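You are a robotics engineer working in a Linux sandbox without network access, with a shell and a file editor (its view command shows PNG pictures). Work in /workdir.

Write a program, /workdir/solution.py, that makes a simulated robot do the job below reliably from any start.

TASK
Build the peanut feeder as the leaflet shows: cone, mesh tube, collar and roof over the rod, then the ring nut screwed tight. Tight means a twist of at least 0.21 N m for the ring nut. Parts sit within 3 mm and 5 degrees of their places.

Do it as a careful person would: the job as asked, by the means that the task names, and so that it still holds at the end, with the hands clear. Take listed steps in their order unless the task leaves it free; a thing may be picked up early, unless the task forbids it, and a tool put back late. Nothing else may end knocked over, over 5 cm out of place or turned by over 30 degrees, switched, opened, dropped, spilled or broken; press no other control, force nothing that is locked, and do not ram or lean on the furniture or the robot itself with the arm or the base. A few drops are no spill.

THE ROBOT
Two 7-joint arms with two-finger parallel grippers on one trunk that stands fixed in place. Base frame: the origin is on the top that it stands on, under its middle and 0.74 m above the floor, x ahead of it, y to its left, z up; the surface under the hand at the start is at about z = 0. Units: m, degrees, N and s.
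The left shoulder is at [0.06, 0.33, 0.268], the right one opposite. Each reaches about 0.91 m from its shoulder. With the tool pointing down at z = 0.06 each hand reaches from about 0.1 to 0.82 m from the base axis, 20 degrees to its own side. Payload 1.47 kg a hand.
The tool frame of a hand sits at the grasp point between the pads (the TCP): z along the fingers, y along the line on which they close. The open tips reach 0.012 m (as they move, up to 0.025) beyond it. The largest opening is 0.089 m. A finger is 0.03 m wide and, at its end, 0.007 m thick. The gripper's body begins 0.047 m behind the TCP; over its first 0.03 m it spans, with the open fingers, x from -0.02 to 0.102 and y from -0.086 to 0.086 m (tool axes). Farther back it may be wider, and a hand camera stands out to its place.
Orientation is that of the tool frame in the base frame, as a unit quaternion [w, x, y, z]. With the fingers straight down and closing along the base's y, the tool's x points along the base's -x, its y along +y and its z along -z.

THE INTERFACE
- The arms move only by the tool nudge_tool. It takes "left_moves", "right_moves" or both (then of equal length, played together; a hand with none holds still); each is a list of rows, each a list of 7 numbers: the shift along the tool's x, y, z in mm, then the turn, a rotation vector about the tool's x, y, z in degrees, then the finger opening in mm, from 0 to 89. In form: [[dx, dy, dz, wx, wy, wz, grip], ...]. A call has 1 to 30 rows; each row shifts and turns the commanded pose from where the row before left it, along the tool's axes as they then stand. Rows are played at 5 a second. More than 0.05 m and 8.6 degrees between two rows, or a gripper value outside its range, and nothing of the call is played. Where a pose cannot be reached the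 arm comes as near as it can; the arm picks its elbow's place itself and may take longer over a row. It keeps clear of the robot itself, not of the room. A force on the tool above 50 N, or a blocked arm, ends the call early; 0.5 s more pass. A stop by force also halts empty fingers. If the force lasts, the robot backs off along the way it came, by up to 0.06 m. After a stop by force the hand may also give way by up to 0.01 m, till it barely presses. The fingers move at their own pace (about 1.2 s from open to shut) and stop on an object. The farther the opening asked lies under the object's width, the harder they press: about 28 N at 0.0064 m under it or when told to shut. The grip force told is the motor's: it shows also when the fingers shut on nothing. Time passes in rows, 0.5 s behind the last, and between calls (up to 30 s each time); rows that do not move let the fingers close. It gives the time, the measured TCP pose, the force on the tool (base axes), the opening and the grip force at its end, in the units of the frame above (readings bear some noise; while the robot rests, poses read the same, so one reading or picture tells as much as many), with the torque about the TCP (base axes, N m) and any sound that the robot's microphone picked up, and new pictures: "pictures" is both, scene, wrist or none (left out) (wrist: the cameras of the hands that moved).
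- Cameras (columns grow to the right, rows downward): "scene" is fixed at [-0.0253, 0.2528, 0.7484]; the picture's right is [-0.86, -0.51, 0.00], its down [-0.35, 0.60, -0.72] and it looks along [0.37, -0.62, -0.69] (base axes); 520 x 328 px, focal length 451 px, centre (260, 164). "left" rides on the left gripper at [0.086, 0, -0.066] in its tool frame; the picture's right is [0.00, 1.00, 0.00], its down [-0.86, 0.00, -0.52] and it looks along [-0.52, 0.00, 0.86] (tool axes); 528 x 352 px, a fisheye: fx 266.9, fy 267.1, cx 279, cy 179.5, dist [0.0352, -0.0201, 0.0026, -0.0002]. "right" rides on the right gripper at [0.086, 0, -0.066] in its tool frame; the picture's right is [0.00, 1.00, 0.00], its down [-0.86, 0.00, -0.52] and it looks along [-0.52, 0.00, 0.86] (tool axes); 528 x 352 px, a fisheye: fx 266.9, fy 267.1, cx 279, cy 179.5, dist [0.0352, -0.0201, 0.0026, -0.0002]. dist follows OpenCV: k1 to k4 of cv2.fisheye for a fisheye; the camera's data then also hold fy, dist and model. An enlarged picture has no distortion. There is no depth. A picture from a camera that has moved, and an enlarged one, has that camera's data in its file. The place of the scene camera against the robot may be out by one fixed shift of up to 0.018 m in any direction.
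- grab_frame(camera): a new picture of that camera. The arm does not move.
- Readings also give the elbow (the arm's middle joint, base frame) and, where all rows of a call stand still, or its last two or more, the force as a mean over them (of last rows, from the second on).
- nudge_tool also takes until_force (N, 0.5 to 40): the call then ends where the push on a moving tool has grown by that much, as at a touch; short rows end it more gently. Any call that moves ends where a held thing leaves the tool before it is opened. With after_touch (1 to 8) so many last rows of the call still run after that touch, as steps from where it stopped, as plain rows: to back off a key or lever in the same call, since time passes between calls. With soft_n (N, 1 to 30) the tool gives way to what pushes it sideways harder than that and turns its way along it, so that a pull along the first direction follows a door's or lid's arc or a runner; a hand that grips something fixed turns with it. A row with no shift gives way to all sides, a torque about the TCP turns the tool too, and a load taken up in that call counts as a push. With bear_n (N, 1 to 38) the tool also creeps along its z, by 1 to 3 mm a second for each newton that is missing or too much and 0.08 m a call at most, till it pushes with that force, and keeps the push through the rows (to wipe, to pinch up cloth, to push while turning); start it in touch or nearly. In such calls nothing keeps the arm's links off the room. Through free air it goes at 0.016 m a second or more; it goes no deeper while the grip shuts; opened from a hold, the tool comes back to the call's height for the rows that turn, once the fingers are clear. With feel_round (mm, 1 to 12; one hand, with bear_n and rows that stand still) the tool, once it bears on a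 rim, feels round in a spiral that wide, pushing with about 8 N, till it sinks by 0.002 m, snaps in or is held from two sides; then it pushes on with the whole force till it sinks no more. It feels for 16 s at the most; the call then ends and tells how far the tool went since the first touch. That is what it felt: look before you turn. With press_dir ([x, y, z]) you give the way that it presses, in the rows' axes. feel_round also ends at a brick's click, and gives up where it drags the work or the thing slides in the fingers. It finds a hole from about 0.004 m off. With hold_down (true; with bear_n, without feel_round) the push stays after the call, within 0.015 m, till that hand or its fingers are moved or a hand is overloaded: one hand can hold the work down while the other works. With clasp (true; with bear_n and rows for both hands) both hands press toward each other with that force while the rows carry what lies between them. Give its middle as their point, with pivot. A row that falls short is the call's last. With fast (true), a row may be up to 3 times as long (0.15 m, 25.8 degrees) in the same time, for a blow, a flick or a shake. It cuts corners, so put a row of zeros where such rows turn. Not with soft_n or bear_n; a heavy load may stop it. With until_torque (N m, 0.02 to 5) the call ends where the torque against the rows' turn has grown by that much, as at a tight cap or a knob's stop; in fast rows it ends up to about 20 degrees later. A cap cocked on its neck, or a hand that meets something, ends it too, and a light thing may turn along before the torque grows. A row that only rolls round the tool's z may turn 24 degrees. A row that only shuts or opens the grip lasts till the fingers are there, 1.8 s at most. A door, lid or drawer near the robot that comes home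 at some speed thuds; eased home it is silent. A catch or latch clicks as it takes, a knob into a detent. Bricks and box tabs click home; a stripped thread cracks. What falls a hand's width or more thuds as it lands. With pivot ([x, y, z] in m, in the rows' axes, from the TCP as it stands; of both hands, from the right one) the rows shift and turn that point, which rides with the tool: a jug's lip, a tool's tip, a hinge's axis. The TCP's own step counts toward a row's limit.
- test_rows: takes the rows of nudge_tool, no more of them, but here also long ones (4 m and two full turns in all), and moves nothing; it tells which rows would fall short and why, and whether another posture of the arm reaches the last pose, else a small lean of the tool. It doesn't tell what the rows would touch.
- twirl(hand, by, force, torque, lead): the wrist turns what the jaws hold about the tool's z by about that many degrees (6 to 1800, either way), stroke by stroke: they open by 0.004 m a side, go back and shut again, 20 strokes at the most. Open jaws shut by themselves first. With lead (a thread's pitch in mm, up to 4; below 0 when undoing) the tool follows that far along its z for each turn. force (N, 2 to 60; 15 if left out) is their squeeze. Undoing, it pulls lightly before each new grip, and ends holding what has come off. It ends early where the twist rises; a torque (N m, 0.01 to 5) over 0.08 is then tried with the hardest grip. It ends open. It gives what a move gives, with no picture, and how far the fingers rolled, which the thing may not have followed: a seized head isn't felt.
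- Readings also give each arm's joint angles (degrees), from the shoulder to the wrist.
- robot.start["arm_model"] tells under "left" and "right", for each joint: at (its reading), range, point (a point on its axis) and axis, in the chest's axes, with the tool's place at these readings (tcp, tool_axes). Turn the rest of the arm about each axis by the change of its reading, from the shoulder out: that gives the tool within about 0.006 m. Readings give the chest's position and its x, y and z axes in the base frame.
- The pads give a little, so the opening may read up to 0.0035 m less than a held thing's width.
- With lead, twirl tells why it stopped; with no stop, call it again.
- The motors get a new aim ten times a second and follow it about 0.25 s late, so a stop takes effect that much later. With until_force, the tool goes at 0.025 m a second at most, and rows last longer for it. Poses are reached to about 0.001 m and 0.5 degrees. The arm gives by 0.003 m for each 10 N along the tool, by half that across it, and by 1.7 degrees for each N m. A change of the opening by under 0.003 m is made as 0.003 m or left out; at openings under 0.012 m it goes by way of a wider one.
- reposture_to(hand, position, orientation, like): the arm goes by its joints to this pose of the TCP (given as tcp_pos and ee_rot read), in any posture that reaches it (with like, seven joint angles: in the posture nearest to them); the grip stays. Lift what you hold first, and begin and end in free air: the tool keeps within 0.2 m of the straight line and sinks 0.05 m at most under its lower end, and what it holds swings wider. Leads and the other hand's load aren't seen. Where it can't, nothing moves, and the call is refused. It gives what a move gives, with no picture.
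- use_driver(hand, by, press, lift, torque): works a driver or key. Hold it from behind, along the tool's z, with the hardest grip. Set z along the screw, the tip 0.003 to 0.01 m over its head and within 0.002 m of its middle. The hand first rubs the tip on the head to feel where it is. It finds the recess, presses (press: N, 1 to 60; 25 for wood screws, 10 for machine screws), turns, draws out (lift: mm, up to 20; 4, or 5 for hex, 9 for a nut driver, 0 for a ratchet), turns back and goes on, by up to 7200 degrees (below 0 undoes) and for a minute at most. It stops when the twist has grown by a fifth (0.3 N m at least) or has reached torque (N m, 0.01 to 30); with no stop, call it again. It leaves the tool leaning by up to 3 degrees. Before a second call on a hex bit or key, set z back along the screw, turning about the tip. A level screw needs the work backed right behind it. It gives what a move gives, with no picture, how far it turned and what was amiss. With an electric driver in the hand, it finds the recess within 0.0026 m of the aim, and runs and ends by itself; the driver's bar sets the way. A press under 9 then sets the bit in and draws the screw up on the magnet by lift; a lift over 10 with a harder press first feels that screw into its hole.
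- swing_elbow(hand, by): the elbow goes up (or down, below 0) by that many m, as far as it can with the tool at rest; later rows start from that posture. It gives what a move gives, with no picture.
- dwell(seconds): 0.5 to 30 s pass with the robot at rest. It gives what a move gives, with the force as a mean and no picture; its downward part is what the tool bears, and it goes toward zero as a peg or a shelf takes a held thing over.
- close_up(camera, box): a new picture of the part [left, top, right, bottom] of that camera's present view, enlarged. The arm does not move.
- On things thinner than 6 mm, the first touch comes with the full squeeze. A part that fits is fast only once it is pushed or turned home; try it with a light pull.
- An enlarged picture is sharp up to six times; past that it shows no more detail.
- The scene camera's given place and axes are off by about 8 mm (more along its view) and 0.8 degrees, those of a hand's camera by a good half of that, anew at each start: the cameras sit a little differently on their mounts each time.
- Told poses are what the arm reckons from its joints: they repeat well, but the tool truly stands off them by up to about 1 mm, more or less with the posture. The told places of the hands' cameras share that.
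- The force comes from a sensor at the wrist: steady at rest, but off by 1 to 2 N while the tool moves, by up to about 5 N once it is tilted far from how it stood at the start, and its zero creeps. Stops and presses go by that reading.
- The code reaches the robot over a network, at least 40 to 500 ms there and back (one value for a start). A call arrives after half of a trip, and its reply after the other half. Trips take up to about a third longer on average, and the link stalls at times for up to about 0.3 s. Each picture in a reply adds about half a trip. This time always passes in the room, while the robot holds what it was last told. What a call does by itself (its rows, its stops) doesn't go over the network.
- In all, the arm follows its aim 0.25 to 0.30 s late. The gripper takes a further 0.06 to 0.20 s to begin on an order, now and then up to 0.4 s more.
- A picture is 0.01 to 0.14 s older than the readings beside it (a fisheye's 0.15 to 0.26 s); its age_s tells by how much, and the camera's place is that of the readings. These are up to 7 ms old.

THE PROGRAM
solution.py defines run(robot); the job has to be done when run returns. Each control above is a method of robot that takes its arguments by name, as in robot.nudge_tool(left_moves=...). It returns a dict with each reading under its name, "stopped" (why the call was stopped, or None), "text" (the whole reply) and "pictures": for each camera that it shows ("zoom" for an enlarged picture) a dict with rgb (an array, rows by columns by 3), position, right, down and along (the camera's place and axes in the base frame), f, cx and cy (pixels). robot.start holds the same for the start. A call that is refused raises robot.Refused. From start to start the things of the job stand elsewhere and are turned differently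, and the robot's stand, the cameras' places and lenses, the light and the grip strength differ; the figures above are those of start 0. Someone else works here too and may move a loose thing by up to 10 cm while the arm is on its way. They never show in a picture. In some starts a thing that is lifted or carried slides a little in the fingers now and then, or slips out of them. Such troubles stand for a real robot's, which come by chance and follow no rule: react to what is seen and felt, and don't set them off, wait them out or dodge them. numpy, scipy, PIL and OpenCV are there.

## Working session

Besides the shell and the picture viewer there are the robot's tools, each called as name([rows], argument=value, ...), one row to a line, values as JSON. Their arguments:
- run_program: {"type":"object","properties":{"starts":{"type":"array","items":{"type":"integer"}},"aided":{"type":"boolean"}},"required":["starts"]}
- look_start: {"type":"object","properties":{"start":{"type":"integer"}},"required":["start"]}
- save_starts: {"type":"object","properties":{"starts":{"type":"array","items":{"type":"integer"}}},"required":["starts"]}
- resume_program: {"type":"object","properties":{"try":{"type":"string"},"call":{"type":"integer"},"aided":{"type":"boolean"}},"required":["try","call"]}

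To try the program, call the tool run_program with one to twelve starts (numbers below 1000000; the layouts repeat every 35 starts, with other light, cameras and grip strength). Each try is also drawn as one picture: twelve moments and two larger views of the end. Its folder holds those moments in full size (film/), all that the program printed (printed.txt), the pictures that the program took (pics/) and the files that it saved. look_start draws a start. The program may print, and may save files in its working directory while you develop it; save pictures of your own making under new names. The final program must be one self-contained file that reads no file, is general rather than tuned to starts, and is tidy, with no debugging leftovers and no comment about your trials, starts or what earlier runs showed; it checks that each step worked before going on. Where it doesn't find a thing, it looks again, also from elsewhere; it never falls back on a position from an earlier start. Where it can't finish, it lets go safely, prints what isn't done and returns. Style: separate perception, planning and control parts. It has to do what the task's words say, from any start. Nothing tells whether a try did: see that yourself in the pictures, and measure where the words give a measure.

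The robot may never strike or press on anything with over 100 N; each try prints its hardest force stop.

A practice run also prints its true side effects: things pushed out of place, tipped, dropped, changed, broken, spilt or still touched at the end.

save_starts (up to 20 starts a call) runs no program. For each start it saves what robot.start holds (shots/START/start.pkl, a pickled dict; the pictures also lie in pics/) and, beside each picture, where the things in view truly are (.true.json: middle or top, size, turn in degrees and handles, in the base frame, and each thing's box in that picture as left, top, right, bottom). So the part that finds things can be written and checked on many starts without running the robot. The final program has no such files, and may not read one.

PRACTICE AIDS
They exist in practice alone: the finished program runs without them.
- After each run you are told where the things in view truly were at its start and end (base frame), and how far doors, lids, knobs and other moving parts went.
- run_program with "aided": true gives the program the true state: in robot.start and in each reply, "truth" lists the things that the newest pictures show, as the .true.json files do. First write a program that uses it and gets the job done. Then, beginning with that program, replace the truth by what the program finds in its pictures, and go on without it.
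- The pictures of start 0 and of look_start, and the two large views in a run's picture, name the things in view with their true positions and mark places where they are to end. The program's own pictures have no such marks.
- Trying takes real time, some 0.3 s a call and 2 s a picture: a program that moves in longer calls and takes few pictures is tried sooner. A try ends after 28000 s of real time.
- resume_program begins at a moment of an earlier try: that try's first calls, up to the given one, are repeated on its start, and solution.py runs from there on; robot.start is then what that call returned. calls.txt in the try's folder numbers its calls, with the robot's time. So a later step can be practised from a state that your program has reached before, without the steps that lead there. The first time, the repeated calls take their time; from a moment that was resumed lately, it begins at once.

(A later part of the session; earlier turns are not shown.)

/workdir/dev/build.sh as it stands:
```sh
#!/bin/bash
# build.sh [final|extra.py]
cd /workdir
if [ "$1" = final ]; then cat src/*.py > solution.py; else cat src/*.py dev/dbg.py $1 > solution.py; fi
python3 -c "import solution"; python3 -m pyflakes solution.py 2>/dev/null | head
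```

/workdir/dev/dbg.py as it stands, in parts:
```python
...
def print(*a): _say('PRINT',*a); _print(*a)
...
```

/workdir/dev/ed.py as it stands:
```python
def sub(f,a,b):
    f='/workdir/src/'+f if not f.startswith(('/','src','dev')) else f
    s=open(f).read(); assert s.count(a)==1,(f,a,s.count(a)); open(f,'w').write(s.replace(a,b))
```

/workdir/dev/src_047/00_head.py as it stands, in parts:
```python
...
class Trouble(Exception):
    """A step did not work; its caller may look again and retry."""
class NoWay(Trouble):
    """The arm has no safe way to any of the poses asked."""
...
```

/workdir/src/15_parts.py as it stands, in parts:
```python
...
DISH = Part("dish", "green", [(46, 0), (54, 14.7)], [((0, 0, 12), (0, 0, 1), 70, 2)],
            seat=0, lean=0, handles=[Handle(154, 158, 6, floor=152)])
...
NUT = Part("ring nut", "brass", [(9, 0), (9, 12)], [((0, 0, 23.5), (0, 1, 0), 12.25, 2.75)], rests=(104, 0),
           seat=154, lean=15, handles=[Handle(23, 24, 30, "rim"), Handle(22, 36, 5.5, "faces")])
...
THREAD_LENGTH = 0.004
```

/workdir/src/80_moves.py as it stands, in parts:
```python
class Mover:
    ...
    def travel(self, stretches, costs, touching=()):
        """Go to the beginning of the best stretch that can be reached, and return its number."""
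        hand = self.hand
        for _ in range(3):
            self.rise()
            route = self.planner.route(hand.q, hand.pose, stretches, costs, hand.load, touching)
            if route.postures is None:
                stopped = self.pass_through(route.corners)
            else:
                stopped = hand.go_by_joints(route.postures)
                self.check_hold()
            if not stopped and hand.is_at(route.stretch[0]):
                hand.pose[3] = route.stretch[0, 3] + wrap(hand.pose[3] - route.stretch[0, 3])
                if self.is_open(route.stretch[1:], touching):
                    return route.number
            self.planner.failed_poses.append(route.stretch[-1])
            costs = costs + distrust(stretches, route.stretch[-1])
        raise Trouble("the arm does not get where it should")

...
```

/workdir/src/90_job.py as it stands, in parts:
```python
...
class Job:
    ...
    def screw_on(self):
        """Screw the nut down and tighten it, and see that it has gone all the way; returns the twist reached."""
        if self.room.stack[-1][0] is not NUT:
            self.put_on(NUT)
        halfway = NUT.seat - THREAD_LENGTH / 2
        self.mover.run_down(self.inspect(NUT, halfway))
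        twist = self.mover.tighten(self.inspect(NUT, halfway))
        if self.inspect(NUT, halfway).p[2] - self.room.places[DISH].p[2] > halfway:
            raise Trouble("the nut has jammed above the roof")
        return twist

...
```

```bash
cd /workdir && cat src/55_room.py
```

```text
# ----------------------------------------------------------------------------------------------
# Planning: what is in the way
# ----------------------------------------------------------------------------------------------

LEFT_PARKED = np.array([0.35, 0.33, 0.36, 200.0, 0.0, 0.0])
ELBOW_ANGLES = (0, 20, -20, 40, -40, 60, 80)
TIGHT, BLOCKED = 3.0, 100.0
LEAST_SLACK = -0.008


def segment_distance(points, a, b):
    a, b = np.asarray(a, float), np.asarray(b, float)
    share = np.clip((points - a) @ (b - a) / ((b - a) @ (b - a)), 0, 1)
    return np.linalg.norm(points - a - share[..., None] * (b - a), axis=-1)


def cylinder_distance(points, foot, radius, height):
    out = np.hypot(points[..., 0] - foot[0], points[..., 1] - foot[1]) - radius
    above = points[..., 2] - height
    return np.hypot(np.maximum(out, 0), np.maximum(above, 0)) + np.minimum(np.maximum(out, above), 0)


@dataclass
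class Room:
    """What is known of the surroundings.

    `places` holds the dish and the loose parts; `stack` lists what rides on the dish, with heights.
    The parts in `upset` may have fallen, so they may lie anywhere and in any way.
    """
    right_wall: float
    front_wall: float
    leaflets: list = field(default_factory=list)
    bare: np.ndarray = None
    places: dict = field(default_factory=dict)
    stack: list = field(default_factory=lambda: [(DISH, 0.0), (ROD, 0.0)])
    last_seen: dict = field(default_factory=dict)
    upset: set = field(default_factory=set)

    def lose(self, shape, place=None):
        """Forget a thing's place, but keep it, or else the given one, as the first at which to search."""
        place = self.places.pop(shape, place)
        if place:
            self.last_seen[shape] = place.outer(shape.middle) * [1, 1, 0]

    def suspect(self, shape):
        """Note that a part may have fallen; the dish is taken to stay upright."""
        self.upset |= {shape} - {DISH}

    def in_dish(self, shape, place=None):
        """Whether a part, at its known place or the given one, is over the dish's bowl."""
        if shape is DISH or DISH not in self.places:
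            return False
        middle = (place or self.places[shape]).outer(shape.middle)
        return np.linalg.norm((middle - self.places[DISH].p)[:2]) < BOWL_RADIUS

    def layers(self, shape):
        return self.stack if shape is DISH else [(shape, 0.0)]

    def bodies(self, without=None):
        return [(layer, place @ Frame(height * UP)) for shape, place in self.places.items() if shape is not without
                for layer, height in self.layers(shape)]

    def furniture_distance(self, points):
        x, y = points[..., 0], points[..., 1]
        door_frame = 0.06 * ramp(x, 0.0, -0.08)
        camera_pole = segment_distance(points, (-0.01, 0, 0), (-0.2, 0, 0.7)) - 0.06
        left_arm = segment_distance(points, (0.0, 0.36, 0.4), LEFT_PARKED[:3] + 0.1 * UP) - 0.14
        return np.min([y - self.right_wall - door_frame, self.front_wall - x, camera_pole, left_arm]
                      + [leaflet.distance(points) for leaflet in self.leaflets], axis=0)

    def parts_distance(self, points, shapes):
        """Distance to the nearest of these things, up to 0.08."""
        distance = np.full(points.shape[:-1], 0.08)
        for shape in set(shapes) & set(self.places):
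            for layer, height in self.layers(shape):
                local = self.places[shape].inner(points) - height * UP
                near = np.linalg.norm(local - layer.middle, axis=-1) < layer.reach + 0.08
                distance[near] = np.minimum(distance[near], layer.distance(local[near]))
        return distance

    def spots_for(self, shape, foot):
        """Points of the table where a part may be; only one that has fallen may lie on another."""
        spots = GRID[(GRID[..., 0] > -0.06) & (GRID[..., 1] < 0.25) & (np.linalg.norm(GRID - foot, axis=-1) > 0.06)]
        spots = spots[(spots[:, 0] < self.front_wall) & (spots[:, 1] > self.right_wall)]
        if shape in self.upset:
            return spots[self.furniture_distance(spots) > 0]
        for other, place in self.places.items():
            if other is not shape and other not in self.upset:
                gap = np.linalg.norm((spots - place.outer(other.middle))[:, :2], axis=1)
                spots = spots[gap > 0.8 * max(other.radius, shape.radius)]
        return spots

    def crampedness(self, spots, foot, shape):
        """The cost of leaving a thing at these points of the table: best are roomy ones in easy reach of the arm."""
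        lacking = np.maximum(min(shape.reach + 0.1, 0.14) - self.furniture_distance(spots), 0)
        for other in set(self.places) - {shape}:
            gaps = np.linalg.norm((spots - self.places[other].outer(other.middle))[:, :2], axis=1) - other.reach - shape.reach
            lacking = np.maximum(lacking, (0.07 if DISH in (shape, other) else 0.035) - gaps)
        awkward = np.maximum(np.abs(np.linalg.norm((spots - foot)[:, :2], axis=1) - 0.31) - 0.07, 0)
        return 200 * lacking + 30 * awkward

    def clearings(self, foot, near, shape):
        """A few points of bare table that suit a thing and are close by, each with a cost."""
        space = cv2.distanceTransform(self.bare.astype(np.uint8), cv2.DIST_L2, 3)[::3, ::3].ravel() * CELL
        spots = GRID[::3, ::3].reshape(-1, 3)
        costs = np.maximum(self.crampedness(spots, foot, shape), 200 * (min(shape.reach + 0.04, 0.08) - space))
        costs += 3 * np.linalg.norm((spots - near)[:, :2], axis=1)
        for _ in range(4):
            best = np.argmin(costs)
            yield spots[best], costs[best]
            costs[np.linalg.norm(spots - spots[best], axis=1) < 0.06] = np.inf


@dataclass
class Load:
    """What the hand is like on a stretch: its opening, and what it holds and where (in tool axes)."""
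    opening: float
    shape: Shape = None
    seat: Frame = None

    def spheres(self):
        if self.shape is None:
            return np.zeros((0, 4))
        size = min(self.shape.radius, self.shape.height / 2)
        middles = [(self.shape.radius - size) * heading(angle) + z * UP for angle in range(0, 360, 45)
                   for z in np.linspace(size, self.shape.height - size, 3)]
        middles = self.seat.outer(np.unique(np.round(middles, 4), axis=0))
        return np.column_stack([middles, np.full(len(middles), 1.15 * size)])

    @property
    def upright(self):
        """The hand's lean and bank at which the held part stands upright."""
        return lean_and_bank(self.seat.R[:, 2])

    def depth(self, poses):
        """How far hand and load reach down below the grasp point."""
        spheres = np.vstack([hand_spheres(self.opening), self.spheres()])
        return (spheres[:, 3] - tool_axes(poses)[..., 2, :] @ spheres[:, :3].T).max(axis=-1)


@dataclass
class Route:
    """A way to the stretch with this number: through corners for the tool, or through postures."""
    cost: float
    number: int
    stretch: np.ndarray
    corners: np.ndarray = None
    postures: np.ndarray = None


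class Planner:
    """Chooses ways for the whole arm by playing many candidates on its model."""

    def __init__(self, arm, room):
        self.arm, self.room = arm, room
        self.failed_poses = []

    def passing_height(self, load, poses):
        """The height of the grasp point at which hand and load pass above the feeder."""
        top = max(height + shape.height for shape, height in self.room.stack)
        return top + load.depth(poses) + (0.025 if load.shape else 0.012)

    def slacks(self, q, load, touching=(), floor=0.0):
        """For each posture, the room to spare on several counts (below 0: too tight).

        The pads and the load may meet the table and the things in `touching`; the rest has to keep above `floor`.
        """
        arm, room = self.arm, self.room
        local = np.vstack([hand_spheres(load.opening), load.spheres()])
        links, hand = arm.points_at(q, local[:, :3])
        outer, inner = arm.sphere_links >= 5, arm.sphere_links <= 2
        front = np.concatenate([hand, links[:, outer]], axis=1)
        radii = np.concatenate([local[:, 3], arm.sphere_radii[outer]])
        body = np.ones(len(radii), bool)
        body[:PAD_SPHERES] = body[len(local) - len(load.spheres()):len(local)] = False
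        column = np.minimum(cylinder_distance(front, arm.foot, 0.048, arm.shoulder_height),
                            cylinder_distance(front, arm.foot, 0.066, 0.12))
        upper_arm = np.linalg.norm(front[:, PAD_SPHERES:, None] - links[:, None, inner], axis=-1)
        upper_arm -= radii[PAD_SPHERES:, None] + arm.sphere_radii[inner]
        return {
            "arm and furniture": (room.furniture_distance(links) - arm.sphere_radii).min(axis=1) - 0.026,
            "hand and furniture": (room.furniture_distance(hand) - local[:, 3]).min(axis=1) - 0.005,
            "hand and parts": 2 * ((room.parts_distance(front, set(room.places) - set(touching)) - radii).min(axis=1) - 0.003),
            "hand and its work": 8 * (room.parts_distance(front[:, body], touching) - radii[body]).min(axis=1),
            "hand and table": 3 * ((front[:, body, 2] - radii[body]).min(axis=1) - floor - 0.002),
            "hand and column": (column - radii).min(axis=1) - 0.005,
            "hand and upper arm": upper_arm.min(axis=(1, 2)) + 0.015,
            "joints": 0.003 * (arm.joint_room(q) - 3),
            "shoulder in line": 0.003 * (arm.shoulder_room(q) - 3),
        }

    def least_slack(self, q, load, touching=(), grace=0.0, floor=0.0):
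        return np.min(np.array(list(self.slacks(q, load, touching, floor).values())) + grace, axis=0)

    def play(self, q, ways, load, touching=(), grace=0.0):
        """Follow ways (candidate, corner, pose) from `q`: the end postures and the least slack on each."""
        q = np.array(np.broadcast_to(q, (len(ways), 7)))
        least = np.ones(len(ways))
        for a, b in zip(ways.transpose(1, 0, 2), ways.transpose(1, 0, 2)[1:]):
            size = np.abs(self.arm.polar(b) - self.arm.polar(a)) / [0.05, 15, 0.05, 18, 15, 15]
            steps = np.maximum(np.ceil(size.max(axis=1)), 1)
            for step in range(1, int(steps.max()) + 1):
                i = np.flatnonzero((step <= steps) & (least > -0.03))
                if len(i):
                    poses = self.arm.between(a[i], b[i], step / steps[i, None])
                    q[i], short = self.arm.follow(q[i], poses)
                    slack = self.least_slack(q[i], load, touching, grace)
                    least[i] = np.minimum(least[i], np.where(short < 0.004, slack, -1.0))
        return q, least

    def is_open(self, q, way, load, touching=()):
        """Whether the arm gets along a way without using up all its margins."""
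        return self.play(q, np.array([way]), load, touching)[1][0] > LEAST_SLACK

    def keeps_off_furniture(self, q, poses):
        """Whether the arm keeps its distance, or at least comes no closer, as the tool goes through close poses."""
        postures = [q[None]]
        for pose in poses:
            postures.append(self.arm.follow(postures[-1], pose[None])[0])
        slack = self.slacks(np.vstack(postures), Load(0.0))["arm and furniture"]
        return slack.min() > min(slack[0] - 0.002, LEAST_SLACK)

    def postures(self, stretches, load, touching=()):
        """A posture in which to begin each stretch of corners, and the stretch's cost.

        If all are tight with the elbow up, other places of the elbow are tried.
        """
        stretches = self.arm.unwound(np.concatenate([stretches[:, :1], stretches], axis=1))
        q, rest = self.arm.at_rest(self.arm.polar(stretches[:, 0])[:, 1])
        for share in np.linspace(0, 1, 9)[1:]:
            q, _ = self.arm.follow(q, self.arm.between(rest, stretches[:, 0], share), rounds=2)
        best, costs = q.copy(), tightness(self.play(q, stretches, load, touching)[1])
        for elbow in ELBOW_ANGLES if costs.min() > TIGHT else ():
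            swung = self.arm.follow(q, stretches[:, 0], rounds=8, elbow=elbow)[0]
            others = 1 + tightness(self.play(swung, stretches, load, touching)[1])
            best[others < costs], costs = swung[others < costs], np.minimum(others, costs)
        return best, costs

    def rate(self, stretches, load, touching=()):
        return self.postures(stretches, load, touching)[1] + distrust(stretches, self.failed_poses)

    def ways(self, start, goal, load):
        """Candidate corners from `start` to `goal` that pass above everything on the table."""
        a, b = self.arm.polar(start), self.arm.polar(goal)
        b[3] = b[1] + wrap(b[3] - b[1])
        yaws = [b[3]] if abs(b[3] - b[1]) < 150 else [b[3], b[3] - 360 * np.sign(b[3] - b[1])]
        heights = self.passing_height(load, np.linspace(a, b, 5))
        for yaw, radius, extra, timing in itertools.product(yaws, (None, 0.24, 0.32, 0.4), (0.0, 0.08), (0, 1, 2)):
            b[3] = yaw
            first, second = a.copy(), b.copy()
            if timing == 1:
                first[3:] = a[1] + b[3] - b[1], *b[4:]
            if timing == 2:
                second[3:] = b[1] + a[3] - a[1], *a[4:]
            for corner in (first, second):
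                corner[0] = radius or corner[0]
                corner[2] = max(corner[2], heights.max() + extra)
            yield self.arm.cartesian(np.array([a, raised(a, max(heights[0] - a[2], 0)), first, second, b]))

    def route(self, q, start, stretches, costs, load, touching=()):
        """The best safe route to the beginning of one of the stretches.

        It leads the tool through corners or, where that is tight, the joints through postures.
        Where the arm already stands too tight, a route may be as tight, but no worse.
        """
        grace = np.maximum(0.004 - np.array(list(self.slacks(q[None], load).values())), 0)
        numbers = [i for i in np.argsort(costs)[:6] if costs[i] < BLOCKED]
        if not numbers:
            raise NoWay("no room for the arm")
        options = [(way, yawed(stretches[i], way[-1, 3] - stretches[i, 0, 3]), i)
                   for i in numbers for way in self.ways(start, stretches[i, 0], load)]
        ways, onward, goals = map(np.array, zip(*options))
        change = np.abs(np.diff(ways, axis=1))
        seconds = np.maximum(np.linalg.norm(change[..., :3], axis=-1) / 0.17, np.linalg.norm(change[..., 3:], axis=-1) / 35)
        arrived, slack = self.play(q, ways, load, grace=grace)
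        tight = tightness(slack) + 0.5 * tightness(self.play(arrived, onward, load, touching)[1])
        totals = costs[goals] + tight + 0.05 * seconds.sum(axis=1)
        k = np.argmin(totals)
        best = Route(totals[k], goals[k], onward[k], corners=ways[k, 1:])
        if tight[k] > TIGHT or totals[k] > costs.min() + 2 * TIGHT:
            for i, goal, cramped in zip(numbers, *self.postures(stretches[numbers], load, touching)):
                least = costs[i] + 0.5 * cramped + 1.5
                if least < best.cost:
                    postures, cost = self.by_joints(q, goal, load, grace)
                    route = Route(least + cost, i, self.arm.unwound(stretches[i]), postures=postures)
                    best = min(best, route, key=lambda option: option.cost)
        if best.cost > BLOCKED:
            raise NoWay("no safe way for the arm")
        return best

    def by_joints(self, q, goal, load, grace):
        """Postures from `q` to `goal` by way of one of many drawn at random, and the cost of that."""
        draw, middle = np.random.default_rng(0), (q + goal) / 2
        tools = [self.arm.tool_at(posture).p for posture in (q, goal)]
        rests = self.arm.at_rest(draw.uniform(-20, 20, 400) + bearing(np.mean(tools, axis=0) - self.arm.foot))[0]
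        rests[:, 6] = middle[6]
        vias = middle + draw.random((400, 1)) * (rests - middle) + draw.random((400, 1)) * draw.normal(0, 0.7, (400, 7))
        floor = min(tools[0][2], tools[1][2], 0.16) - 0.06
        lengths = np.abs(vias - q).max(axis=1) + np.abs(vias - goal).max(axis=1)
        kept = np.argsort(0.3 * lengths + tightness(self.least_slack(vias, load, grace=grace, floor=floor)))[:50]
        ways = np.concatenate([np.linspace(q, vias[kept], 21)[1:], np.linspace(vias[kept], goal, 21)[1:]])
        slack = self.least_slack(ways.reshape(-1, 7), load, grace=grace, floor=floor).reshape(40, -1).min(axis=0)
        costs = 0.3 * lengths[kept] + tightness(slack)
        return np.array([vias[kept[np.argmin(costs)]], goal]), costs.min()

    def climbed(self, poses, load, slant=1.0):
        """The poses taken up to passing height, `slant` times as slantwise as the fingers point, or as is wise."""
        height = np.maximum(self.passing_height(load, poses) - poses[..., 2], 0.01)[..., None]
        back = -tool_axes(poses)[..., 2]
        aside = slant * back[..., :2] / np.maximum(back[..., 2:], 0.75)
        return poses + height * np.concatenate([aside, np.broadcast_to([1, 0, 0, 0], (*aside.shape[:-1], 4))], axis=-1)

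    def way_up(self, q, start, load):
        """Corners that take the hand from the table to passing height: straight up, or along the fingers."""
        clear = raised(start, 0.02) if load.shape else drawn_back(start, 0.03)
        ways = np.array([[clear, self.climbed(clear, load, slant)] for slant in (0, 0.5, 1)])
        q = self.arm.follow(q[None], clear[None])[0]
        return ways[np.argmin(tightness(self.play(q, ways, load)[1]) + [0, 0.2, 0.4])]


def distrust(stretches, failed_poses):
    """The cost of ending near poses at which the arm has failed before."""
    change = stretches[:, -1:] - np.reshape(failed_poses, (-1, 6))
    unlike = np.linalg.norm(change[..., :3], axis=-1) / 0.06 + np.linalg.norm(wrap(change[..., 3:]), axis=-1) / 45
    return 4 * TIGHT * ramp(unlike, 1, 0).sum(axis=1)


def tightness(slack):
    """The cost of having little room to spare."""
    return 4 * ramp(slack, 0.04, 0.0) ** 2 + (slack <= 0) * BLOCKED / 4 + (slack <= LEAST_SLACK / 2) * (3 - slack) * BLOCKED
```

```bash
cd /workdir && cp -r src dev/src_051 && PYTHONPATH=dev python3 - <<'E'
from ed import sub
sub('90_job.py','''self.room.places[DISH].p[2] > halfway:
            raise Trouble("the nut has jammed above the roof")''','''self.room.places[DISH].p[2] > NUT.seat - THREAD_LENGTH / 3:
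            raise Trouble("the nut has jammed above the roof")''')
sub('80_moves.py','raise Trouble("the arm does not get where it should")','raise NoWay("the arm does not get where it should")')
E
awk 'length>125{print FILENAME": "FNR": "length}' src/*.py; cat src/70_hand.py src/75_eyes.py; python3 -c "
print([735+l for l in (3,6,10,13,16,20,23,25,28,31,32,33)], 735%35)"
```

```text
src/17_gripper.py: 19: 133
src/30_fit.py: 165: 127
src/30_fit.py: 193: 126
src/40_search.py: 75: 132
src/40_search.py: 83: 130
src/40_search.py: 86: 127
src/55_room.py: 99: 126
src/55_room.py: 185: 127
src/60_grips.py: 54: 136
src/60_grips.py: 60: 136
src/60_grips.py: 216: 128
src/60_grips.py: 233: 127
src/77_scout.py: 91: 133
src/77_scout.py: 122: 128
src/80_moves.py: 80: 127
src/80_moves.py: 168: 130


# ----------------------------------------------------------------------------------------------
# Control
# ----------------------------------------------------------------------------------------------

IDLE_OPENING = 0.014
PRESS = 25.0
AIMED_TWIST, SURE_TWIST = 0.38, 0.3


class Hand:
    """One arm's readings and moves."""

    def __init__(self, robot, side, arm):
        self.robot, self.side, self.arm = robot, side, arm
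        self.pose = np.array([0, 0, 0, -180.0 if side == "right" else 180.0, 0, 0])
        self.idle_force, self.idle_twist = np.zeros(3), 0.0
        self.note(robot.start)
        self.asked_opening = min(self.opening, 0.089)
        self.held = None

    @property
    def load(self):
        return self.held or Load(self.asked_opening)

    def note(self, reply):
        def read(name):
            return np.array(reply[f"{self.side}_{name}"], float)

        self.frame = Frame(read("tcp_pos"), Rotation.from_quat(np.roll(read("ee_rot"), -1)).as_matrix())
        yaw = self.pose[3] + wrap(bearing(self.frame.R[:, 1]) + 90 - self.pose[3])
        self.pose = np.array([*self.frame.p, yaw, *lean_and_bank(self.frame.R[2])])
        self.q = np.radians(read("joint angles"))
        self.force, self.twist = read("contact_force") - self.idle_force, read("ft_torque")[2] - self.idle_twist
        self.opening = float(read("grip_width"))
        return reply["stopped"]

    def tare(self):
        """Take the present force and twist as zero for the readings to come."""
        self.idle_force, self.idle_twist = self.idle_force + self.force, self.idle_twist + self.twist

    def rows(self, poses):
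        rows, last = [], self.frame
        for frame in map(tool_frame, poses):
            step = last.inverse() @ frame
            spin = Rotation.from_matrix(step.R).as_rotvec(degrees=True)
            rows.append([*(1000 * step.p).tolist(), *spin.tolist(), 1000 * float(self.asked_opening)])
            last = frame
        return rows

    def send(self, rows, **options):
        return self.note(self.robot.nudge_tool(**{f"{self.side}_moves": rows}, **options))

    def can_follow(self, poses):
        """Whether the robot itself finds these poses in reach, one after the other."""
        return "fall short" not in self.robot.test_rows(**{f"{self.side}_moves": self.rows(poses)})["text"]

    def follow(self, poses, **options):
        """Go through the poses; returns why the arm stopped early, or None."""
        for first in range(0, len(poses), 30):
            some = poses[first:first + 30]
            rows = self.rows(some)
            self.pose[3] = some[len(some) // 2][3]
            stopped = self.send(rows, **options)
            if stopped:
                return stopped
        return None

    def steps(self, corners, shift=0.035, spin=7.0):
        """Poses from here through the corners, swinging round the arm's foot."""
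        poses = [self.pose]
        for corner in corners:
            fine = self.arm.between(poses[-1], corner, np.linspace(0, 1, 21)[:, None])
            change = np.abs(np.diff(fine, axis=0)).max(axis=0) * 20
            count = int(max(np.linalg.norm(change[:3]) / shift, np.linalg.norm(change[3:]) / spin)) + 1
            poses += list(self.arm.between(poses[-1], corner, np.arange(1, count + 1)[:, None] / count))
        return poses[1:]

    def line(self, pose, shift=0.03, **options):
        """Go straight to a pose nearby."""
        change = pose - self.pose
        change[3] = wrap(change[3])
        count = int(max(np.linalg.norm(change[:3]) / shift, np.linalg.norm(change[3:]) / 7.0)) + 1
        return self.follow(np.linspace(self.pose, self.pose + change, count + 1)[1:], **options)

    def is_at(self, pose, within=0.004):
        return np.linalg.norm((pose - self.pose)[:3]) < within and np.abs(wrap((pose - self.pose)[3:])).max() < 2

    def roll(self, angle, step, shift=(0, 0, 0), **options):
        """Turn about the fingers' direction, clockwise seen from behind."""
        count = max(int(np.ceil(abs(angle) / step)), 2)
        rows = np.tile([0, 0, 0, 0, 0, angle / count, 1000 * self.asked_opening], (count, 1))
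        rows[0, :3] = 1000 * np.asarray(shift) @ self.frame.R
        return self.send(rows.tolist(), **options)

    def go_by_joints(self, postures):
        """Go through postures in short hops; returns why the arm did not, or None."""
        for first, last in zip([self.q, *postures], postures):
            for q in np.linspace(first, last, int(np.abs(last - first).max() / 0.4) + 2)[1:]:
                frame = self.arm.tool_at(q)
                try:
                    stopped = self.note(self.robot.reposture_to(
                        hand=self.side, position=frame.p.tolist(), like=np.degrees(q).tolist(),
                        orientation=np.roll(Rotation.from_matrix(frame.R).as_quat(), 1).tolist()))
                except self.robot.Refused as refusal:
                    stopped = str(refusal)
                if stopped:
                    return stopped
        return None

    def set_fingers(self, opening):
        self.asked_opening = opening
        self.send([[0.0] * 6 + [1000 * float(opening)]])


class Eyes:
    """The hand's camera: takes pictures and keeps the correction of its mount."""

    def __init__(self, robot, hand):
        self.robot, self.hand = robot, hand
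        data = robot.start["pictures"][hand.side]
        self.gains = white_balance(data)
        self.wood = wood_colour(self.gains * data["rgb"])
        self.mount = Frame(np.zeros(3))
        self.certainty = np.diag(np.repeat([0.006, np.radians(0.8)], 3) ** -2.0)
        self.first = self.develop(data)
        self.told_in_hand = hand.frame.inverse() @ self.first.told

    def develop(self, data):
        picture = Picture({**data, "rgb": self.gains * data["rgb"]}, self.mount, self.wood)
        margin = 0.0006 + 2 * np.sqrt(np.linalg.inv(self.certainty).diagonal()[:3].max())
        for box in finger_boxes(self.hand.opening, min(margin, 0.007)):
            picture.cover(self.hand.frame.outer(box))
        return picture

    @property
    def in_hand(self):
        return self.told_in_hand @ self.mount

    def picture(self):
        return self.develop(self.robot.grab_frame(camera=self.hand.side)["pictures"][self.hand.side])

    def close_up(self, bodies, margin):
        """An enlarged picture that takes in the bodies, given as (shape, place)."""
        lens = self.first.lens
        points = np.vstack([place.outer(shape.skin(margin)) for shape, place in bodies])
        uv = np.clip(lens.project((self.hand.frame @ self.in_hand).inner(points)), 0, lens.size)
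        size = np.clip(np.ptp(uv, axis=0).max(), 60, lens.size.min())
        corner = np.clip((uv.min(axis=0) + uv.max(axis=0) - size) / 2, 0, lens.size - size)
        reply = self.robot.close_up(camera=self.hand.side, box=[int(v) for v in (*corner, *(corner + size))])
        return self.develop(reply["pictures"]["zoom"])

    def fit(self, things, pictures, reach, obstacles=(), shifts=()):
        return Fit(things, pictures, self.mount, self.certainty, obstacles).run(reach, shifts)
[738, 741, 745, 748, 751, 755, 758, 760, 763, 766, 767, 768] 0
```

```bash
cd /workdir && bash dev/build.sh
```

```text
(no output)
```

run_program(starts=[738,741,745,748,751,755,758,760,763,766,767,768])

```text
start 738: the program ran to its end; ended at 662 s after 370 calls; force stops 0; side effects: none; picture: runs/052_start738/film.png
truly, at the start (base frame, m): feeder dish middle [0.183, -0.182, 0.079], turned -94.0 degrees; feeder cone middle [0.383, -0.266, 0.017], turned 6.0 degrees; mesh tube middle [0.342, -0.173, 0.055], turned -157.0 degrees; tube collar middle [0.342, -0.579, 0.012], turned 64.0 degrees; feeder roof middle [0.423, -0.398, 0.018], turned 61.0 degrees; ring nut middle [0.253, -0.571, 0.007], turned 8.0 degrees; peanut feeder leaflet middle [0.635, -0.188, 0.133], turned -92.0 degrees
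truly, at the end (base frame, m): feeder dish middle [0.185, -0.183, 0.079], turned 148.0 degrees; feeder cone middle [0.185, -0.183, 0.021], turned -97.0 degrees; mesh tube middle [0.185, -0.183, 0.059], turned -155.0 degrees; tube collar middle [0.185, -0.183, 0.118], turned -145.0 degrees; feeder roof middle [0.185, -0.182, 0.132], turned 62.0 degrees; ring nut middle [0.185, -0.183, 0.17], turned 134.0 degrees; bending pin middle [0.315, 0.458, 0.028], turned -90.0 degrees; brass roller middle [0.385, 0.486, 0.028], turned -90.0 degrees; bending pin middle [0.315, 0.508, 0.028], turned -90.0 degrees; brass roller middle [0.45, 0.486, 0.028], turned -90.0 degrees; bending jig leaflet middle [0.639, 0.35, 0.133], turned -90.0 degrees; wire guide middle [0.36, 0.605, 0.025], turned -90.0 degrees; stop block middle [0.3, 0.605, 0.025], turned -90.0 degrees; bow former middle [0.435, 0.61, 0.028], turned -90.0 degrees
The feeder is built; the nut was tightened with 0.40 N m.

start 741: the program ran to its end; ended at 746 s after 354 calls; force stops 0; side effects: none; picture: runs/052_start741/film.png
truly, at the start (base frame, m): feeder dish middle [0.299, -0.196, 0.079], turned -92.0 degrees; feeder cone middle [0.359, -0.058, 0.017], turned 55.0 degrees; mesh tube middle [0.082, -0.092, 0.055], turned 175.0 degrees; tube collar middle [0.198, -0.455, 0.012], turned 146.0 degrees; feeder roof middle [0.363, -0.453, 0.018], turned -46.0 degrees; ring nut middle [0.298, -0.321, 0.007], turned -93.0 degrees; peanut feeder leaflet middle [0.585, -0.191, 0.133], turned -89.0 degrees
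truly, at the end (base frame, m): feeder dish middle [0.301, -0.195, 0.079], turned -128.0 degrees; feeder cone middle [0.301, -0.195, 0.021], turned 48.0 degrees; mesh tube middle [0.301, -0.195, 0.059], turned 113.0 degrees; feeder roof middle [0.301, -0.195, 0.132], turned -87.0 degrees; ring nut middle [0.301, -0.195, 0.17], turned -80.0 degrees; bending jig leaflet middle [0.589, 0.4, 0.133], turned -90.0 degrees; bending pin middle [0.265, 0.508, 0.028], turned -90.0 degrees; brass roller middle [0.335, 0.536, 0.028], turned -90.0 degrees; brass roller middle [0.4, 0.536, 0.028], turned -90.0 degrees; peanut feeder leaflet middle [0.585, -0.191, 0.133], turned -89.0 degrees
The feeder is built; the nut was tightened with 0.41 N m.

start 745: the program ran to its end; ended at 551 s after 332 calls; force stops 0; side effects: none; picture: runs/052_start745/film.png
truly, at the start (base frame, m): feeder dish middle [0.391, -0.22, 0.079], turned -4.0 degrees; feeder cone middle [0.22, -0.138, 0.017], turned 144.0 degrees; mesh tube middle [0.426, -0.077, 0.055], turned 4.0 degrees; tube collar middle [0.241, -0.304, 0.012], turned 40.0 degrees; feeder roof middle [0.379, -0.396, 0.018], turned 88.0 degrees; ring nut middle [0.241, -0.497, 0.007], turned 9.0 degrees; peanut feeder leaflet middle [0.625, -0.251, 0.133], turned -91.0 degrees
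truly, at the end (base frame, m): feeder dish middle [0.392, -0.221, 0.079], turned -14.0 degrees; feeder cone middle [0.391, -0.221, 0.021], turned 15.0 degrees; mesh tube middle [0.391, -0.221, 0.059], turned -50.0 degrees; tube collar middle [0.392, -0.221, 0.118], turned -118.0 degrees; feeder roof middle [0.392, -0.221, 0.132], turned 108.0 degrees; ring nut middle [0.392, -0.221, 0.17], turned -50.0 degrees; bending pin middle [0.315, 0.458, 0.028], turned -90.0 degrees; brass roller middle [0.385, 0.486, 0.028], turned -90.0 degrees; peanut feeder leaflet middle [0.625, -0.251, 0.133], turned -91.0 degrees; bending pin middle [0.315, 0.508, 0.028], turned -90.0 degrees; brass roller middle [0.45, 0.486, 0.028], turned -90.0 degrees; bending jig leaflet middle [0.639, 0.35, 0.133], turned -90.0 degrees; wire guide middle [0.36, 0.605, 0.025], turned -90.0 degrees; stop block middle [0.3, 0.605, 0.025], turned -90.0 degrees; bow former middle [0.435, 0.61, 0.028], turned -90.0 degrees
The feeder is built; the nut was tightened with 0.45 N m.

start 748: the program ran to its end; ended at 766 s after 428 calls; force stops 0; side effects: none; picture: runs/052_start748/film.png
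truly, at the start (base frame, m): feeder dish middle [0.358, -0.472, 0.079], turned -127.0 degrees; feeder cone middle [0.245, -0.217, 0.017], turned 57.0 degrees; mesh tube middle [0.374, -0.264, 0.055], turned -47.0 degrees; tube collar middle [0.193, -0.299, 0.012], turned 170.0 degrees; feeder roof middle [0.155, -0.506, 0.018], turned 83.0 degrees; ring nut middle [0.23, -0.615, 0.007], turned 110.0 degrees; peanut feeder leaflet middle [0.584, -0.31, 0.133], turned -86.0 degrees; bending jig leaflet middle [0.589, 0.3, 0.133], turned -90.0 degrees
truly, at the end (base frame, m): feeder dish middle [0.357, -0.472, 0.079], turned 159.0 degrees; feeder cone middle [0.357, -0.472, 0.021], turned -90.0 degrees; mesh tube middle [0.357, -0.472, 0.059], turned -169.0 degrees; tube collar middle [0.357, -0.473, 0.118], turned -71.0 degrees; feeder roof middle [0.357, -0.472, 0.132], turned -148.0 degrees; ring nut middle [0.357, -0.472, 0.17], turned -133.0 degrees; brass roller middle [0.335, 0.436, 0.028], turned -90.0 degrees; bending pin middle [0.265, 0.408, 0.028], turned -90.0 degrees; brass roller middle [0.4, 0.436, 0.028], turned -90.0 degrees; bending jig leaflet middle [0.589, 0.3, 0.133], turned -90.0 degrees; bending pin middle [0.265, 0.458, 0.028], turned -90.0 degrees; wire guide middle [0.31, 0.555, 0.025], turned -90.0 degrees; bow former middle [0.385, 0.56, 0.028], turned -90.0 degrees; stop block middle [0.25, 0.555, 0.025], turned -90.0 degrees; peanut feeder leaflet middle [0.584, -0.31, 0.133], turned -86.0 degrees
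Trying again to put on the cone: the cone slipped out of the fingers.
Trying again to put on the cone: the cone is not where it was.
Trying again to put on the cone: the cone lies otherwise than it seemed.
Trying again to put on the cone: the cone slipped out of the fingers.
Trying again to put on the cone: the cone slipped out of the fingers.
The feeder is built; the nut was tightened with 0.42 N m.

start 751: the program ran to its end; ended at 541 s after 328 calls; force stops 0; side effects: none; picture: runs/052_start751/film.png
truly, at the start (base frame, m): feeder dish middle [0.361, -0.35, 0.079], turned -177.0 degrees; feeder cone middle [0.208, -0.279, 0.017], turned 64.0 degrees; mesh tube middle [0.427, -0.115, 0.055], turned 1.0 degrees; tube collar middle [0.183, -0.39, 0.012], turned -168.0 degrees; feeder roof middle [0.508, -0.508, 0.018], turned -176.0 degrees; ring nut middle [0.282, -0.537, 0.007], turned 116.0 degrees; peanut feeder leaflet middle [0.606, -0.193, 0.133], turned -94.0 degrees
truly, at the end (base frame, m): feeder dish middle [0.361, -0.353, 0.079], turned 109.0 degrees; feeder cone middle [0.361, -0.352, 0.021], turned -146.0 degrees; mesh tube middle [0.361, -0.353, 0.059], turned -74.0 degrees; tube collar middle [0.362, -0.352, 0.118], turned 13.0 degrees; feeder roof middle [0.361, -0.352, 0.132], turned 5.0 degrees; ring nut middle [0.361, -0.353, 0.17], turned -114.0 degrees; bending pin middle [0.315, 0.458, 0.028], turned -90.0 degrees; brass roller middle [0.385, 0.486, 0.028], turned -90.0 degrees; brass roller middle [0.45, 0.486, 0.028], turned -90.0 degrees; bending jig leaflet middle [0.639, 0.35, 0.133], turned -90.0 degrees; peanut feeder leaflet middle [0.606, -0.193, 0.133], turned -94.0 degrees; stop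 block middle [0.3, 0.605, 0.025], turned -90.0 degrees; bow former middle [0.435, 0.61, 0.028], turned -90.0 degrees
The feeder is built; the nut was tightened with 0.41 N m.

start 755: the program ran to its end; ended at 1087 s after 660 calls; force stops 0; side effects: none; picture: runs/052_start755/film.png
truly, at the start (base frame, m): feeder dish middle [0.376, -0.474, 0.079], turned -85.0 degrees; feeder cone middle [0.231, -0.235, 0.017], turned -40.0 degrees; mesh tube middle [0.392, -0.299, 0.055], turned 79.0 degrees; tube collar middle [0.365, -0.674, 0.012], turned -3.0 degrees; feeder roof middle [0.159, -0.48, 0.018], turned -29.0 degrees; ring nut middle [0.441, -0.607, 0.007], turned -110.0 degrees; peanut feeder leaflet middle [0.605, -0.264, 0.133], turned -88.0 degrees; bending jig leaflet middle [0.639, 0.2, 0.133], turned -90.0 degrees
truly, at the end (base frame, m): feeder dish middle [0.376, -0.482, 0.079], turned -175.0 degrees; feeder cone middle [0.375, -0.482, 0.021], turned 69.0 degrees; mesh tube middle [0.375, -0.481, 0.059], turned -40.0 degrees; tube collar middle [0.375, -0.482, 0.118], turned -78.0 degrees; feeder roof middle [0.375, -0.482, 0.132], turned 120.0 degrees; ring nut middle [0.376, -0.482, 0.17], turned -136.0 degrees; bending pin middle [0.315, 0.308, 0.028], turned -90.0 degrees; bending pin middle [0.315, 0.358, 0.028], turned -90.0 degrees; brass roller middle [0.385, 0.336, 0.028], turned -90.0 degrees; brass roller middle [0.45, 0.336, 0.028], turned -90.0 degrees; wire guide middle [0.36, 0.455, 0.025], turned -90.0 degrees; stop block middle [0.3, 0.455, 0.025], turned -90.0 degrees; bow former middle [0.435, 0.46, 0.028], turned -90.0 degrees; bending jig leaflet middle [0.639, 0.2, 0.133], turned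 -90.0 degrees; peanut feeder leaflet middle [0.605, -0.264, 0.133], turned -88.0 degrees
Trying again to put on the cone: the cone stops +152.5 mm from its seat.
Trying again to put on the cone: the cone stops +152.7 mm from its seat.
Trying again to put on the cone: the cone stops +153.1 mm from its seat.
Trying again to put on the cone: the cone stops +153.3 mm from its seat.
Trying again to put on the cone: the cone stops +152.9 mm from its seat.
Trying again to put on the cone: the cone stops +153.2 mm from its seat.
Trying again to put on the cone: the cone stops +153.3 mm from its seat.
Trying again to put on the cone: the cone stops +153.4 mm from its seat.
Trying again to put on the cone: the cone stops +153.8 mm from its seat.
The feeder is built; the nut was tightened with 0.47 N m.

start 758: the program ran to its end; ended at 605 s after 346 calls; force stops 0; side effects: none; picture: runs/052_start758/film.png
truly, at the start (base frame, m): feeder dish middle [0.228, -0.303, 0.079], turned 7.0 degrees; feeder cone middle [0.444, -0.003, 0.017], turned 150.0 degrees; mesh tube middle [0.413, -0.153, 0.055], turned -83.0 degrees; tube collar middle [0.074, -0.495, 0.012], turned -31.0 degrees; feeder roof middle [0.386, -0.544, 0.018], turned -142.0 degrees; ring nut middle [0.261, -0.526, 0.007], turned -20.0 degrees; peanut feeder leaflet middle [0.595, -0.259, 0.133], turned -89.0 degrees
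truly, at the end (base frame, m): feeder dish middle [0.226, -0.302, 0.079], turned -23.0 degrees; feeder cone middle [0.226, -0.302, 0.021], turned -85.0 degrees; mesh tube middle [0.226, -0.302, 0.059], turned -8.0 degrees; feeder roof middle [0.226, -0.301, 0.132], turned 68.0 degrees; ring nut middle [0.226, -0.302, 0.17], turned -102.0 degrees; bending jig leaflet middle [0.589, 0.35, 0.133], turned -90.0 degrees; bending pin middle [0.265, 0.458, 0.028], turned -90.0 degrees; brass roller middle [0.335, 0.486, 0.028], turned -90.0 degrees; brass roller middle [0.4, 0.486, 0.028], turned -90.0 degrees; bending pin middle [0.265, 0.508, 0.028], turned -90.0 degrees; wire guide middle [0.31, 0.605, 0.025], turned -90.0 degrees; bow former middle [0.385, 0.61, 0.028], turned -90.0 degrees; stop block middle [0.25, 0.605, 0.025], turned -90.0 degrees
The feeder is built; the nut was tightened with 0.42 N m.

start 760: the program ran to its end; ended at 620 s after 348 calls; force stops 0; side effects: none; picture: runs/052_start760/film.png
truly, at the start (base frame, m): feeder dish middle [0.349, -0.166, 0.079], turned -67.0 degrees; feeder cone middle [0.422, -0.02, 0.017], turned 122.0 degrees; mesh tube middle [0.499, -0.209, 0.055], turned -98.0 degrees; tube collar middle [0.253, -0.322, 0.012], turned -82.0 degrees; feeder roof middle [0.184, -0.496, 0.018], turned 149.0 degrees; ring nut middle [0.433, -0.428, 0.007], turned -47.0 degrees; peanut feeder leaflet middle [0.645, -0.241, 0.133], turned -91.0 degrees
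truly, at the end (base frame, m): feeder dish middle [0.352, -0.168, 0.079], turned -87.0 degrees; feeder cone middle [0.353, -0.169, 0.021], turned -171.0 degrees; mesh tube middle [0.352, -0.168, 0.059], turned -73.0 degrees; tube collar middle [0.353, -0.168, 0.118], turned 79.0 degrees; feeder roof middle [0.352, -0.168, 0.132], turned -51.0 degrees; ring nut middle [0.352, -0.168, 0.17], turned -64.0 degrees; bending pin middle [0.315, 0.458, 0.028], turned -90.0 degrees; brass roller middle [0.385, 0.486, 0.028], turned -90.0 degrees; bending pin middle [0.315, 0.508, 0.028], turned -90.0 degrees; brass roller middle [0.45, 0.486, 0.028], turned -90.0 degrees; bending jig leaflet middle [0.639, 0.35, 0.133], turned -90.0 degrees; peanut feeder leaflet middle [0.645, -0.241, 0.133], turned -91.0 degrees; wire guide middle [0.36, 0.605, 0.025], turned -90.0 degrees; stop block middle [0.3, 0.605, 0.025], turned -90.0 degrees; bow former middle [0.435, 0.61, 0.028], turned -90.0 degrees
The feeder is built; the nut was tightened with 0.42 N m.

start 763: the program ran to its end; ended at 735 s after 427 calls; force stops 0; side effects: none; picture: runs/052_start763/film.png
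truly, at the start (base frame, m): feeder dish middle [0.405, -0.405, 0.079], turned 97.0 degrees; feeder cone middle [0.212, -0.223, 0.017], turned -150.0 degrees; mesh tube middle [0.393, -0.262, 0.055], turned 149.0 degrees; tube collar middle [0.271, -0.66, 0.012], turned 92.0 degrees; feeder roof middle [0.386, -0.581, 0.018], turned 4.0 degrees; ring nut middle [0.233, -0.587, 0.007], turned 66.0 degrees; peanut feeder leaflet middle [0.636, -0.336, 0.133], turned -89.0 degrees; bending jig leaflet middle [0.639, 0.25, 0.133], turned -90.0 degrees
truly, at the end (base frame, m): feeder dish middle [0.407, -0.407, 0.079], turned -43.0 degrees; feeder cone middle [0.407, -0.407, 0.021], turned -73.0 degrees; mesh tube middle [0.407, -0.407, 0.059], turned -43.0 degrees; feeder roof middle [0.407, -0.407, 0.132], turned -116.0 degrees; ring nut middle [0.407, -0.407, 0.17], turned -37.0 degrees; bending pin middle [0.315, 0.358, 0.028], turned -90.0 degrees; brass roller middle [0.385, 0.386, 0.028], turned -90.0 degrees; bending pin middle [0.315, 0.408, 0.028], turned -90.0 degrees; brass roller middle [0.45, 0.386, 0.028], turned -90.0 degrees; wire guide middle [0.36, 0.505, 0.025], turned -90.0 degrees; stop block middle [0.3, 0.505, 0.025], turned -90.0 degrees; peanut feeder leaflet middle [0.636, -0.336, 0.133], turned -89.0 degrees; bow former middle [0.435, 0.51, 0.028], turned -90.0 degrees; bending jig leaflet middle [0.639, 0.25, 0.133], turned -90.0 degrees
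Trying again to put on the cone: the cone is not where it was.
Trying again to put on the mesh tube: the mesh tube slipped out of the fingers.
Trying again to put on the mesh tube: the mesh tube slipped out of the fingers.
Trying again to put on the ring nut: the ring nut does not show on the feeder.
Trying again to put on the ring nut: the fingers missed the ring nut.
The feeder is built; the nut was tightened with 0.43 N m.

start 766: the program ran to its end; ended at 634 s after 335 calls; force stops 0; side effects: none; picture: runs/052_start766/film.png
truly, at the start (base frame, m): feeder dish middle [0.384, -0.411, 0.079], turned 81.0 degrees; feeder cone middle [0.19, -0.357, 0.017], turned 38.0 degrees; mesh tube middle [0.346, -0.178, 0.055], turned -102.0 degrees; tube collar middle [0.213, -0.566, 0.012], turned 6.0 degrees; feeder roof middle [0.482, -0.583, 0.018], turned -176.0 degrees; ring nut middle [0.263, -0.269, 0.007], turned 137.0 degrees; peanut feeder leaflet middle [0.598, -0.276, 0.133], turned -86.0 degrees; bending jig leaflet middle [0.639, 0.25, 0.133], turned -90.0 degrees
truly, at the end (base frame, m): feeder dish middle [0.385, -0.411, 0.079], turned 21.0 degrees; feeder cone middle [0.385, -0.411, 0.021], turned -172.0 degrees; mesh tube middle [0.385, -0.411, 0.059], turned 153.0 degrees; tube collar middle [0.386, -0.411, 0.118], turned -170.0 degrees; feeder roof middle [0.386, -0.411, 0.132], turned 82.0 degrees; ring nut middle [0.385, -0.411, 0.17], turned 58.0 degrees; bending pin middle [0.315, 0.358, 0.028], turned -90.0 degrees; brass roller middle [0.385, 0.386, 0.028], turned -90.0 degrees; bending pin middle [0.315, 0.408, 0.028], turned -90.0 degrees; brass roller middle [0.45, 0.386, 0.028], turned -90.0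 degrees; wire guide middle [0.36, 0.505, 0.025], turned -90.0 degrees; stop block middle [0.3, 0.505, 0.025], turned -90.0 degrees; bow former middle [0.435, 0.51, 0.028], turned -90.0 degrees; peanut feeder leaflet middle [0.598, -0.276, 0.133], turned -86.0 degrees; bending jig leaflet middle [0.639, 0.25, 0.133], turned -90.0 degrees
Trying again to put on the ring nut: the ring nut slipped out of the fingers.
The feeder is built; the nut was tightened with 0.43 N m.

start 767: the program ran to its end; ended at 572 s after 345 calls; force stops 0; side effects: none; picture: runs/052_start767/film.png
truly, at the start (base frame, m): feeder dish middle [0.424, -0.365, 0.079], turned -29.0 degrees; feeder cone middle [0.445, -0.172, 0.017], turned 126.0 degrees; mesh tube middle [0.252, -0.286, 0.055], turned 41.0 degrees; tube collar middle [0.303, -0.635, 0.012], turned -138.0 degrees; feeder roof middle [0.178, -0.478, 0.018], turned -80.0 degrees; ring nut middle [0.483, -0.603, 0.007], turned 99.0 degrees; bending jig leaflet middle [0.639, 0.25, 0.133], turned -90.0 degrees; peanut feeder leaflet middle [0.645, -0.353, 0.133], turned -91.0 degrees
truly, at the end (base frame, m): feeder dish middle [0.428, -0.368, 0.079], turned 169.0 degrees; feeder cone middle [0.427, -0.368, 0.021], turned 30.0 degrees; mesh tube middle [0.428, -0.367, 0.059], turned 134.0 degrees; tube collar middle [0.428, -0.367, 0.118], turned 90.0 degrees; feeder roof middle [0.428, -0.367, 0.132], turned 30.0 degrees; ring nut middle [0.428, -0.368, 0.17], turned -55.0 degrees; bending pin middle [0.315, 0.358, 0.028], turned -90.0 degrees; brass roller middle [0.385, 0.386, 0.028], turned -90.0 degrees; bending pin middle [0.315, 0.408, 0.028], turned -90.0 degrees; brass roller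 middle [0.45, 0.386, 0.028], turned -90.0 degrees; peanut feeder leaflet middle [0.645, -0.353, 0.133], turned -91.0 degrees; wire guide middle [0.36, 0.505, 0.025], turned -90.0 degrees; stop block middle [0.3, 0.505, 0.025], turned -90.0 degrees; bow former middle [0.435, 0.51, 0.028], turned -90.0 degrees; bending jig leaflet middle [0.639, 0.25, 0.133], turned -90.0 degrees
Trying again to put on the cone: the cone is not where it was.
The feeder is built; the nut was tightened with 0.45 N m.

start 768: the program ran to its end; ended at 617 s after 385 calls; force stops 0; side effects: none; picture: runs/052_start768/film.png
truly, at the start (base frame, m): feeder dish middle [0.411, -0.341, 0.079], turned -173.0 degrees; feeder cone middle [0.257, -0.108, 0.017], turned 118.0 degrees; mesh tube middle [0.432, -0.193, 0.055], turned 107.0 degrees; tube collar middle [0.205, -0.374, 0.012], turned -113.0 degrees; feeder roof middle [0.355, -0.522, 0.018], turned 40.0 degrees; ring nut middle [0.221, -0.467, 0.007], turned -10.0 degrees; peanut feeder leaflet middle [0.631, -0.305, 0.133], turned -87.0 degrees
truly, at the end (base frame, m): feeder dish middle [0.414, -0.341, 0.079], turned 99.0 degrees; feeder cone middle [0.414, -0.341, 0.021], turned -45.0 degrees; mesh tube middle [0.414, -0.341, 0.059], turned 19.0 degrees; tube collar middle [0.414, -0.341, 0.118], turned 39.0 degrees; feeder roof middle [0.414, -0.341, 0.132], turned -32.0 degrees; ring nut middle [0.414, -0.341, 0.17], turned -114.0 degrees; bending pin middle [0.315, 0.458, 0.028], turned -90.0 degrees; brass roller middle [0.385, 0.486, 0.028], turned -90.0 degrees; bending pin middle [0.315, 0.508, 0.028], turned -90.0 degrees; brass roller middle [0.45, 0.486, 0.028], turned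 -90.0 degrees; peanut feeder leaflet middle [0.631, -0.305, 0.133], turned -87.0 degrees; bending jig leaflet middle [0.639, 0.35, 0.133], turned -90.0 degrees; wire guide middle [0.36, 0.605, 0.025], turned -90.0 degrees; stop block middle [0.3, 0.605, 0.025], turned -90.0 degrees; bow former middle [0.435, 0.61, 0.028], turned -90.0 degrees
Trying again to tighten the nut: the nut bears only 0.01 N m so far.
The feeder is built; the nut was tightened with 0.43 N m.
```

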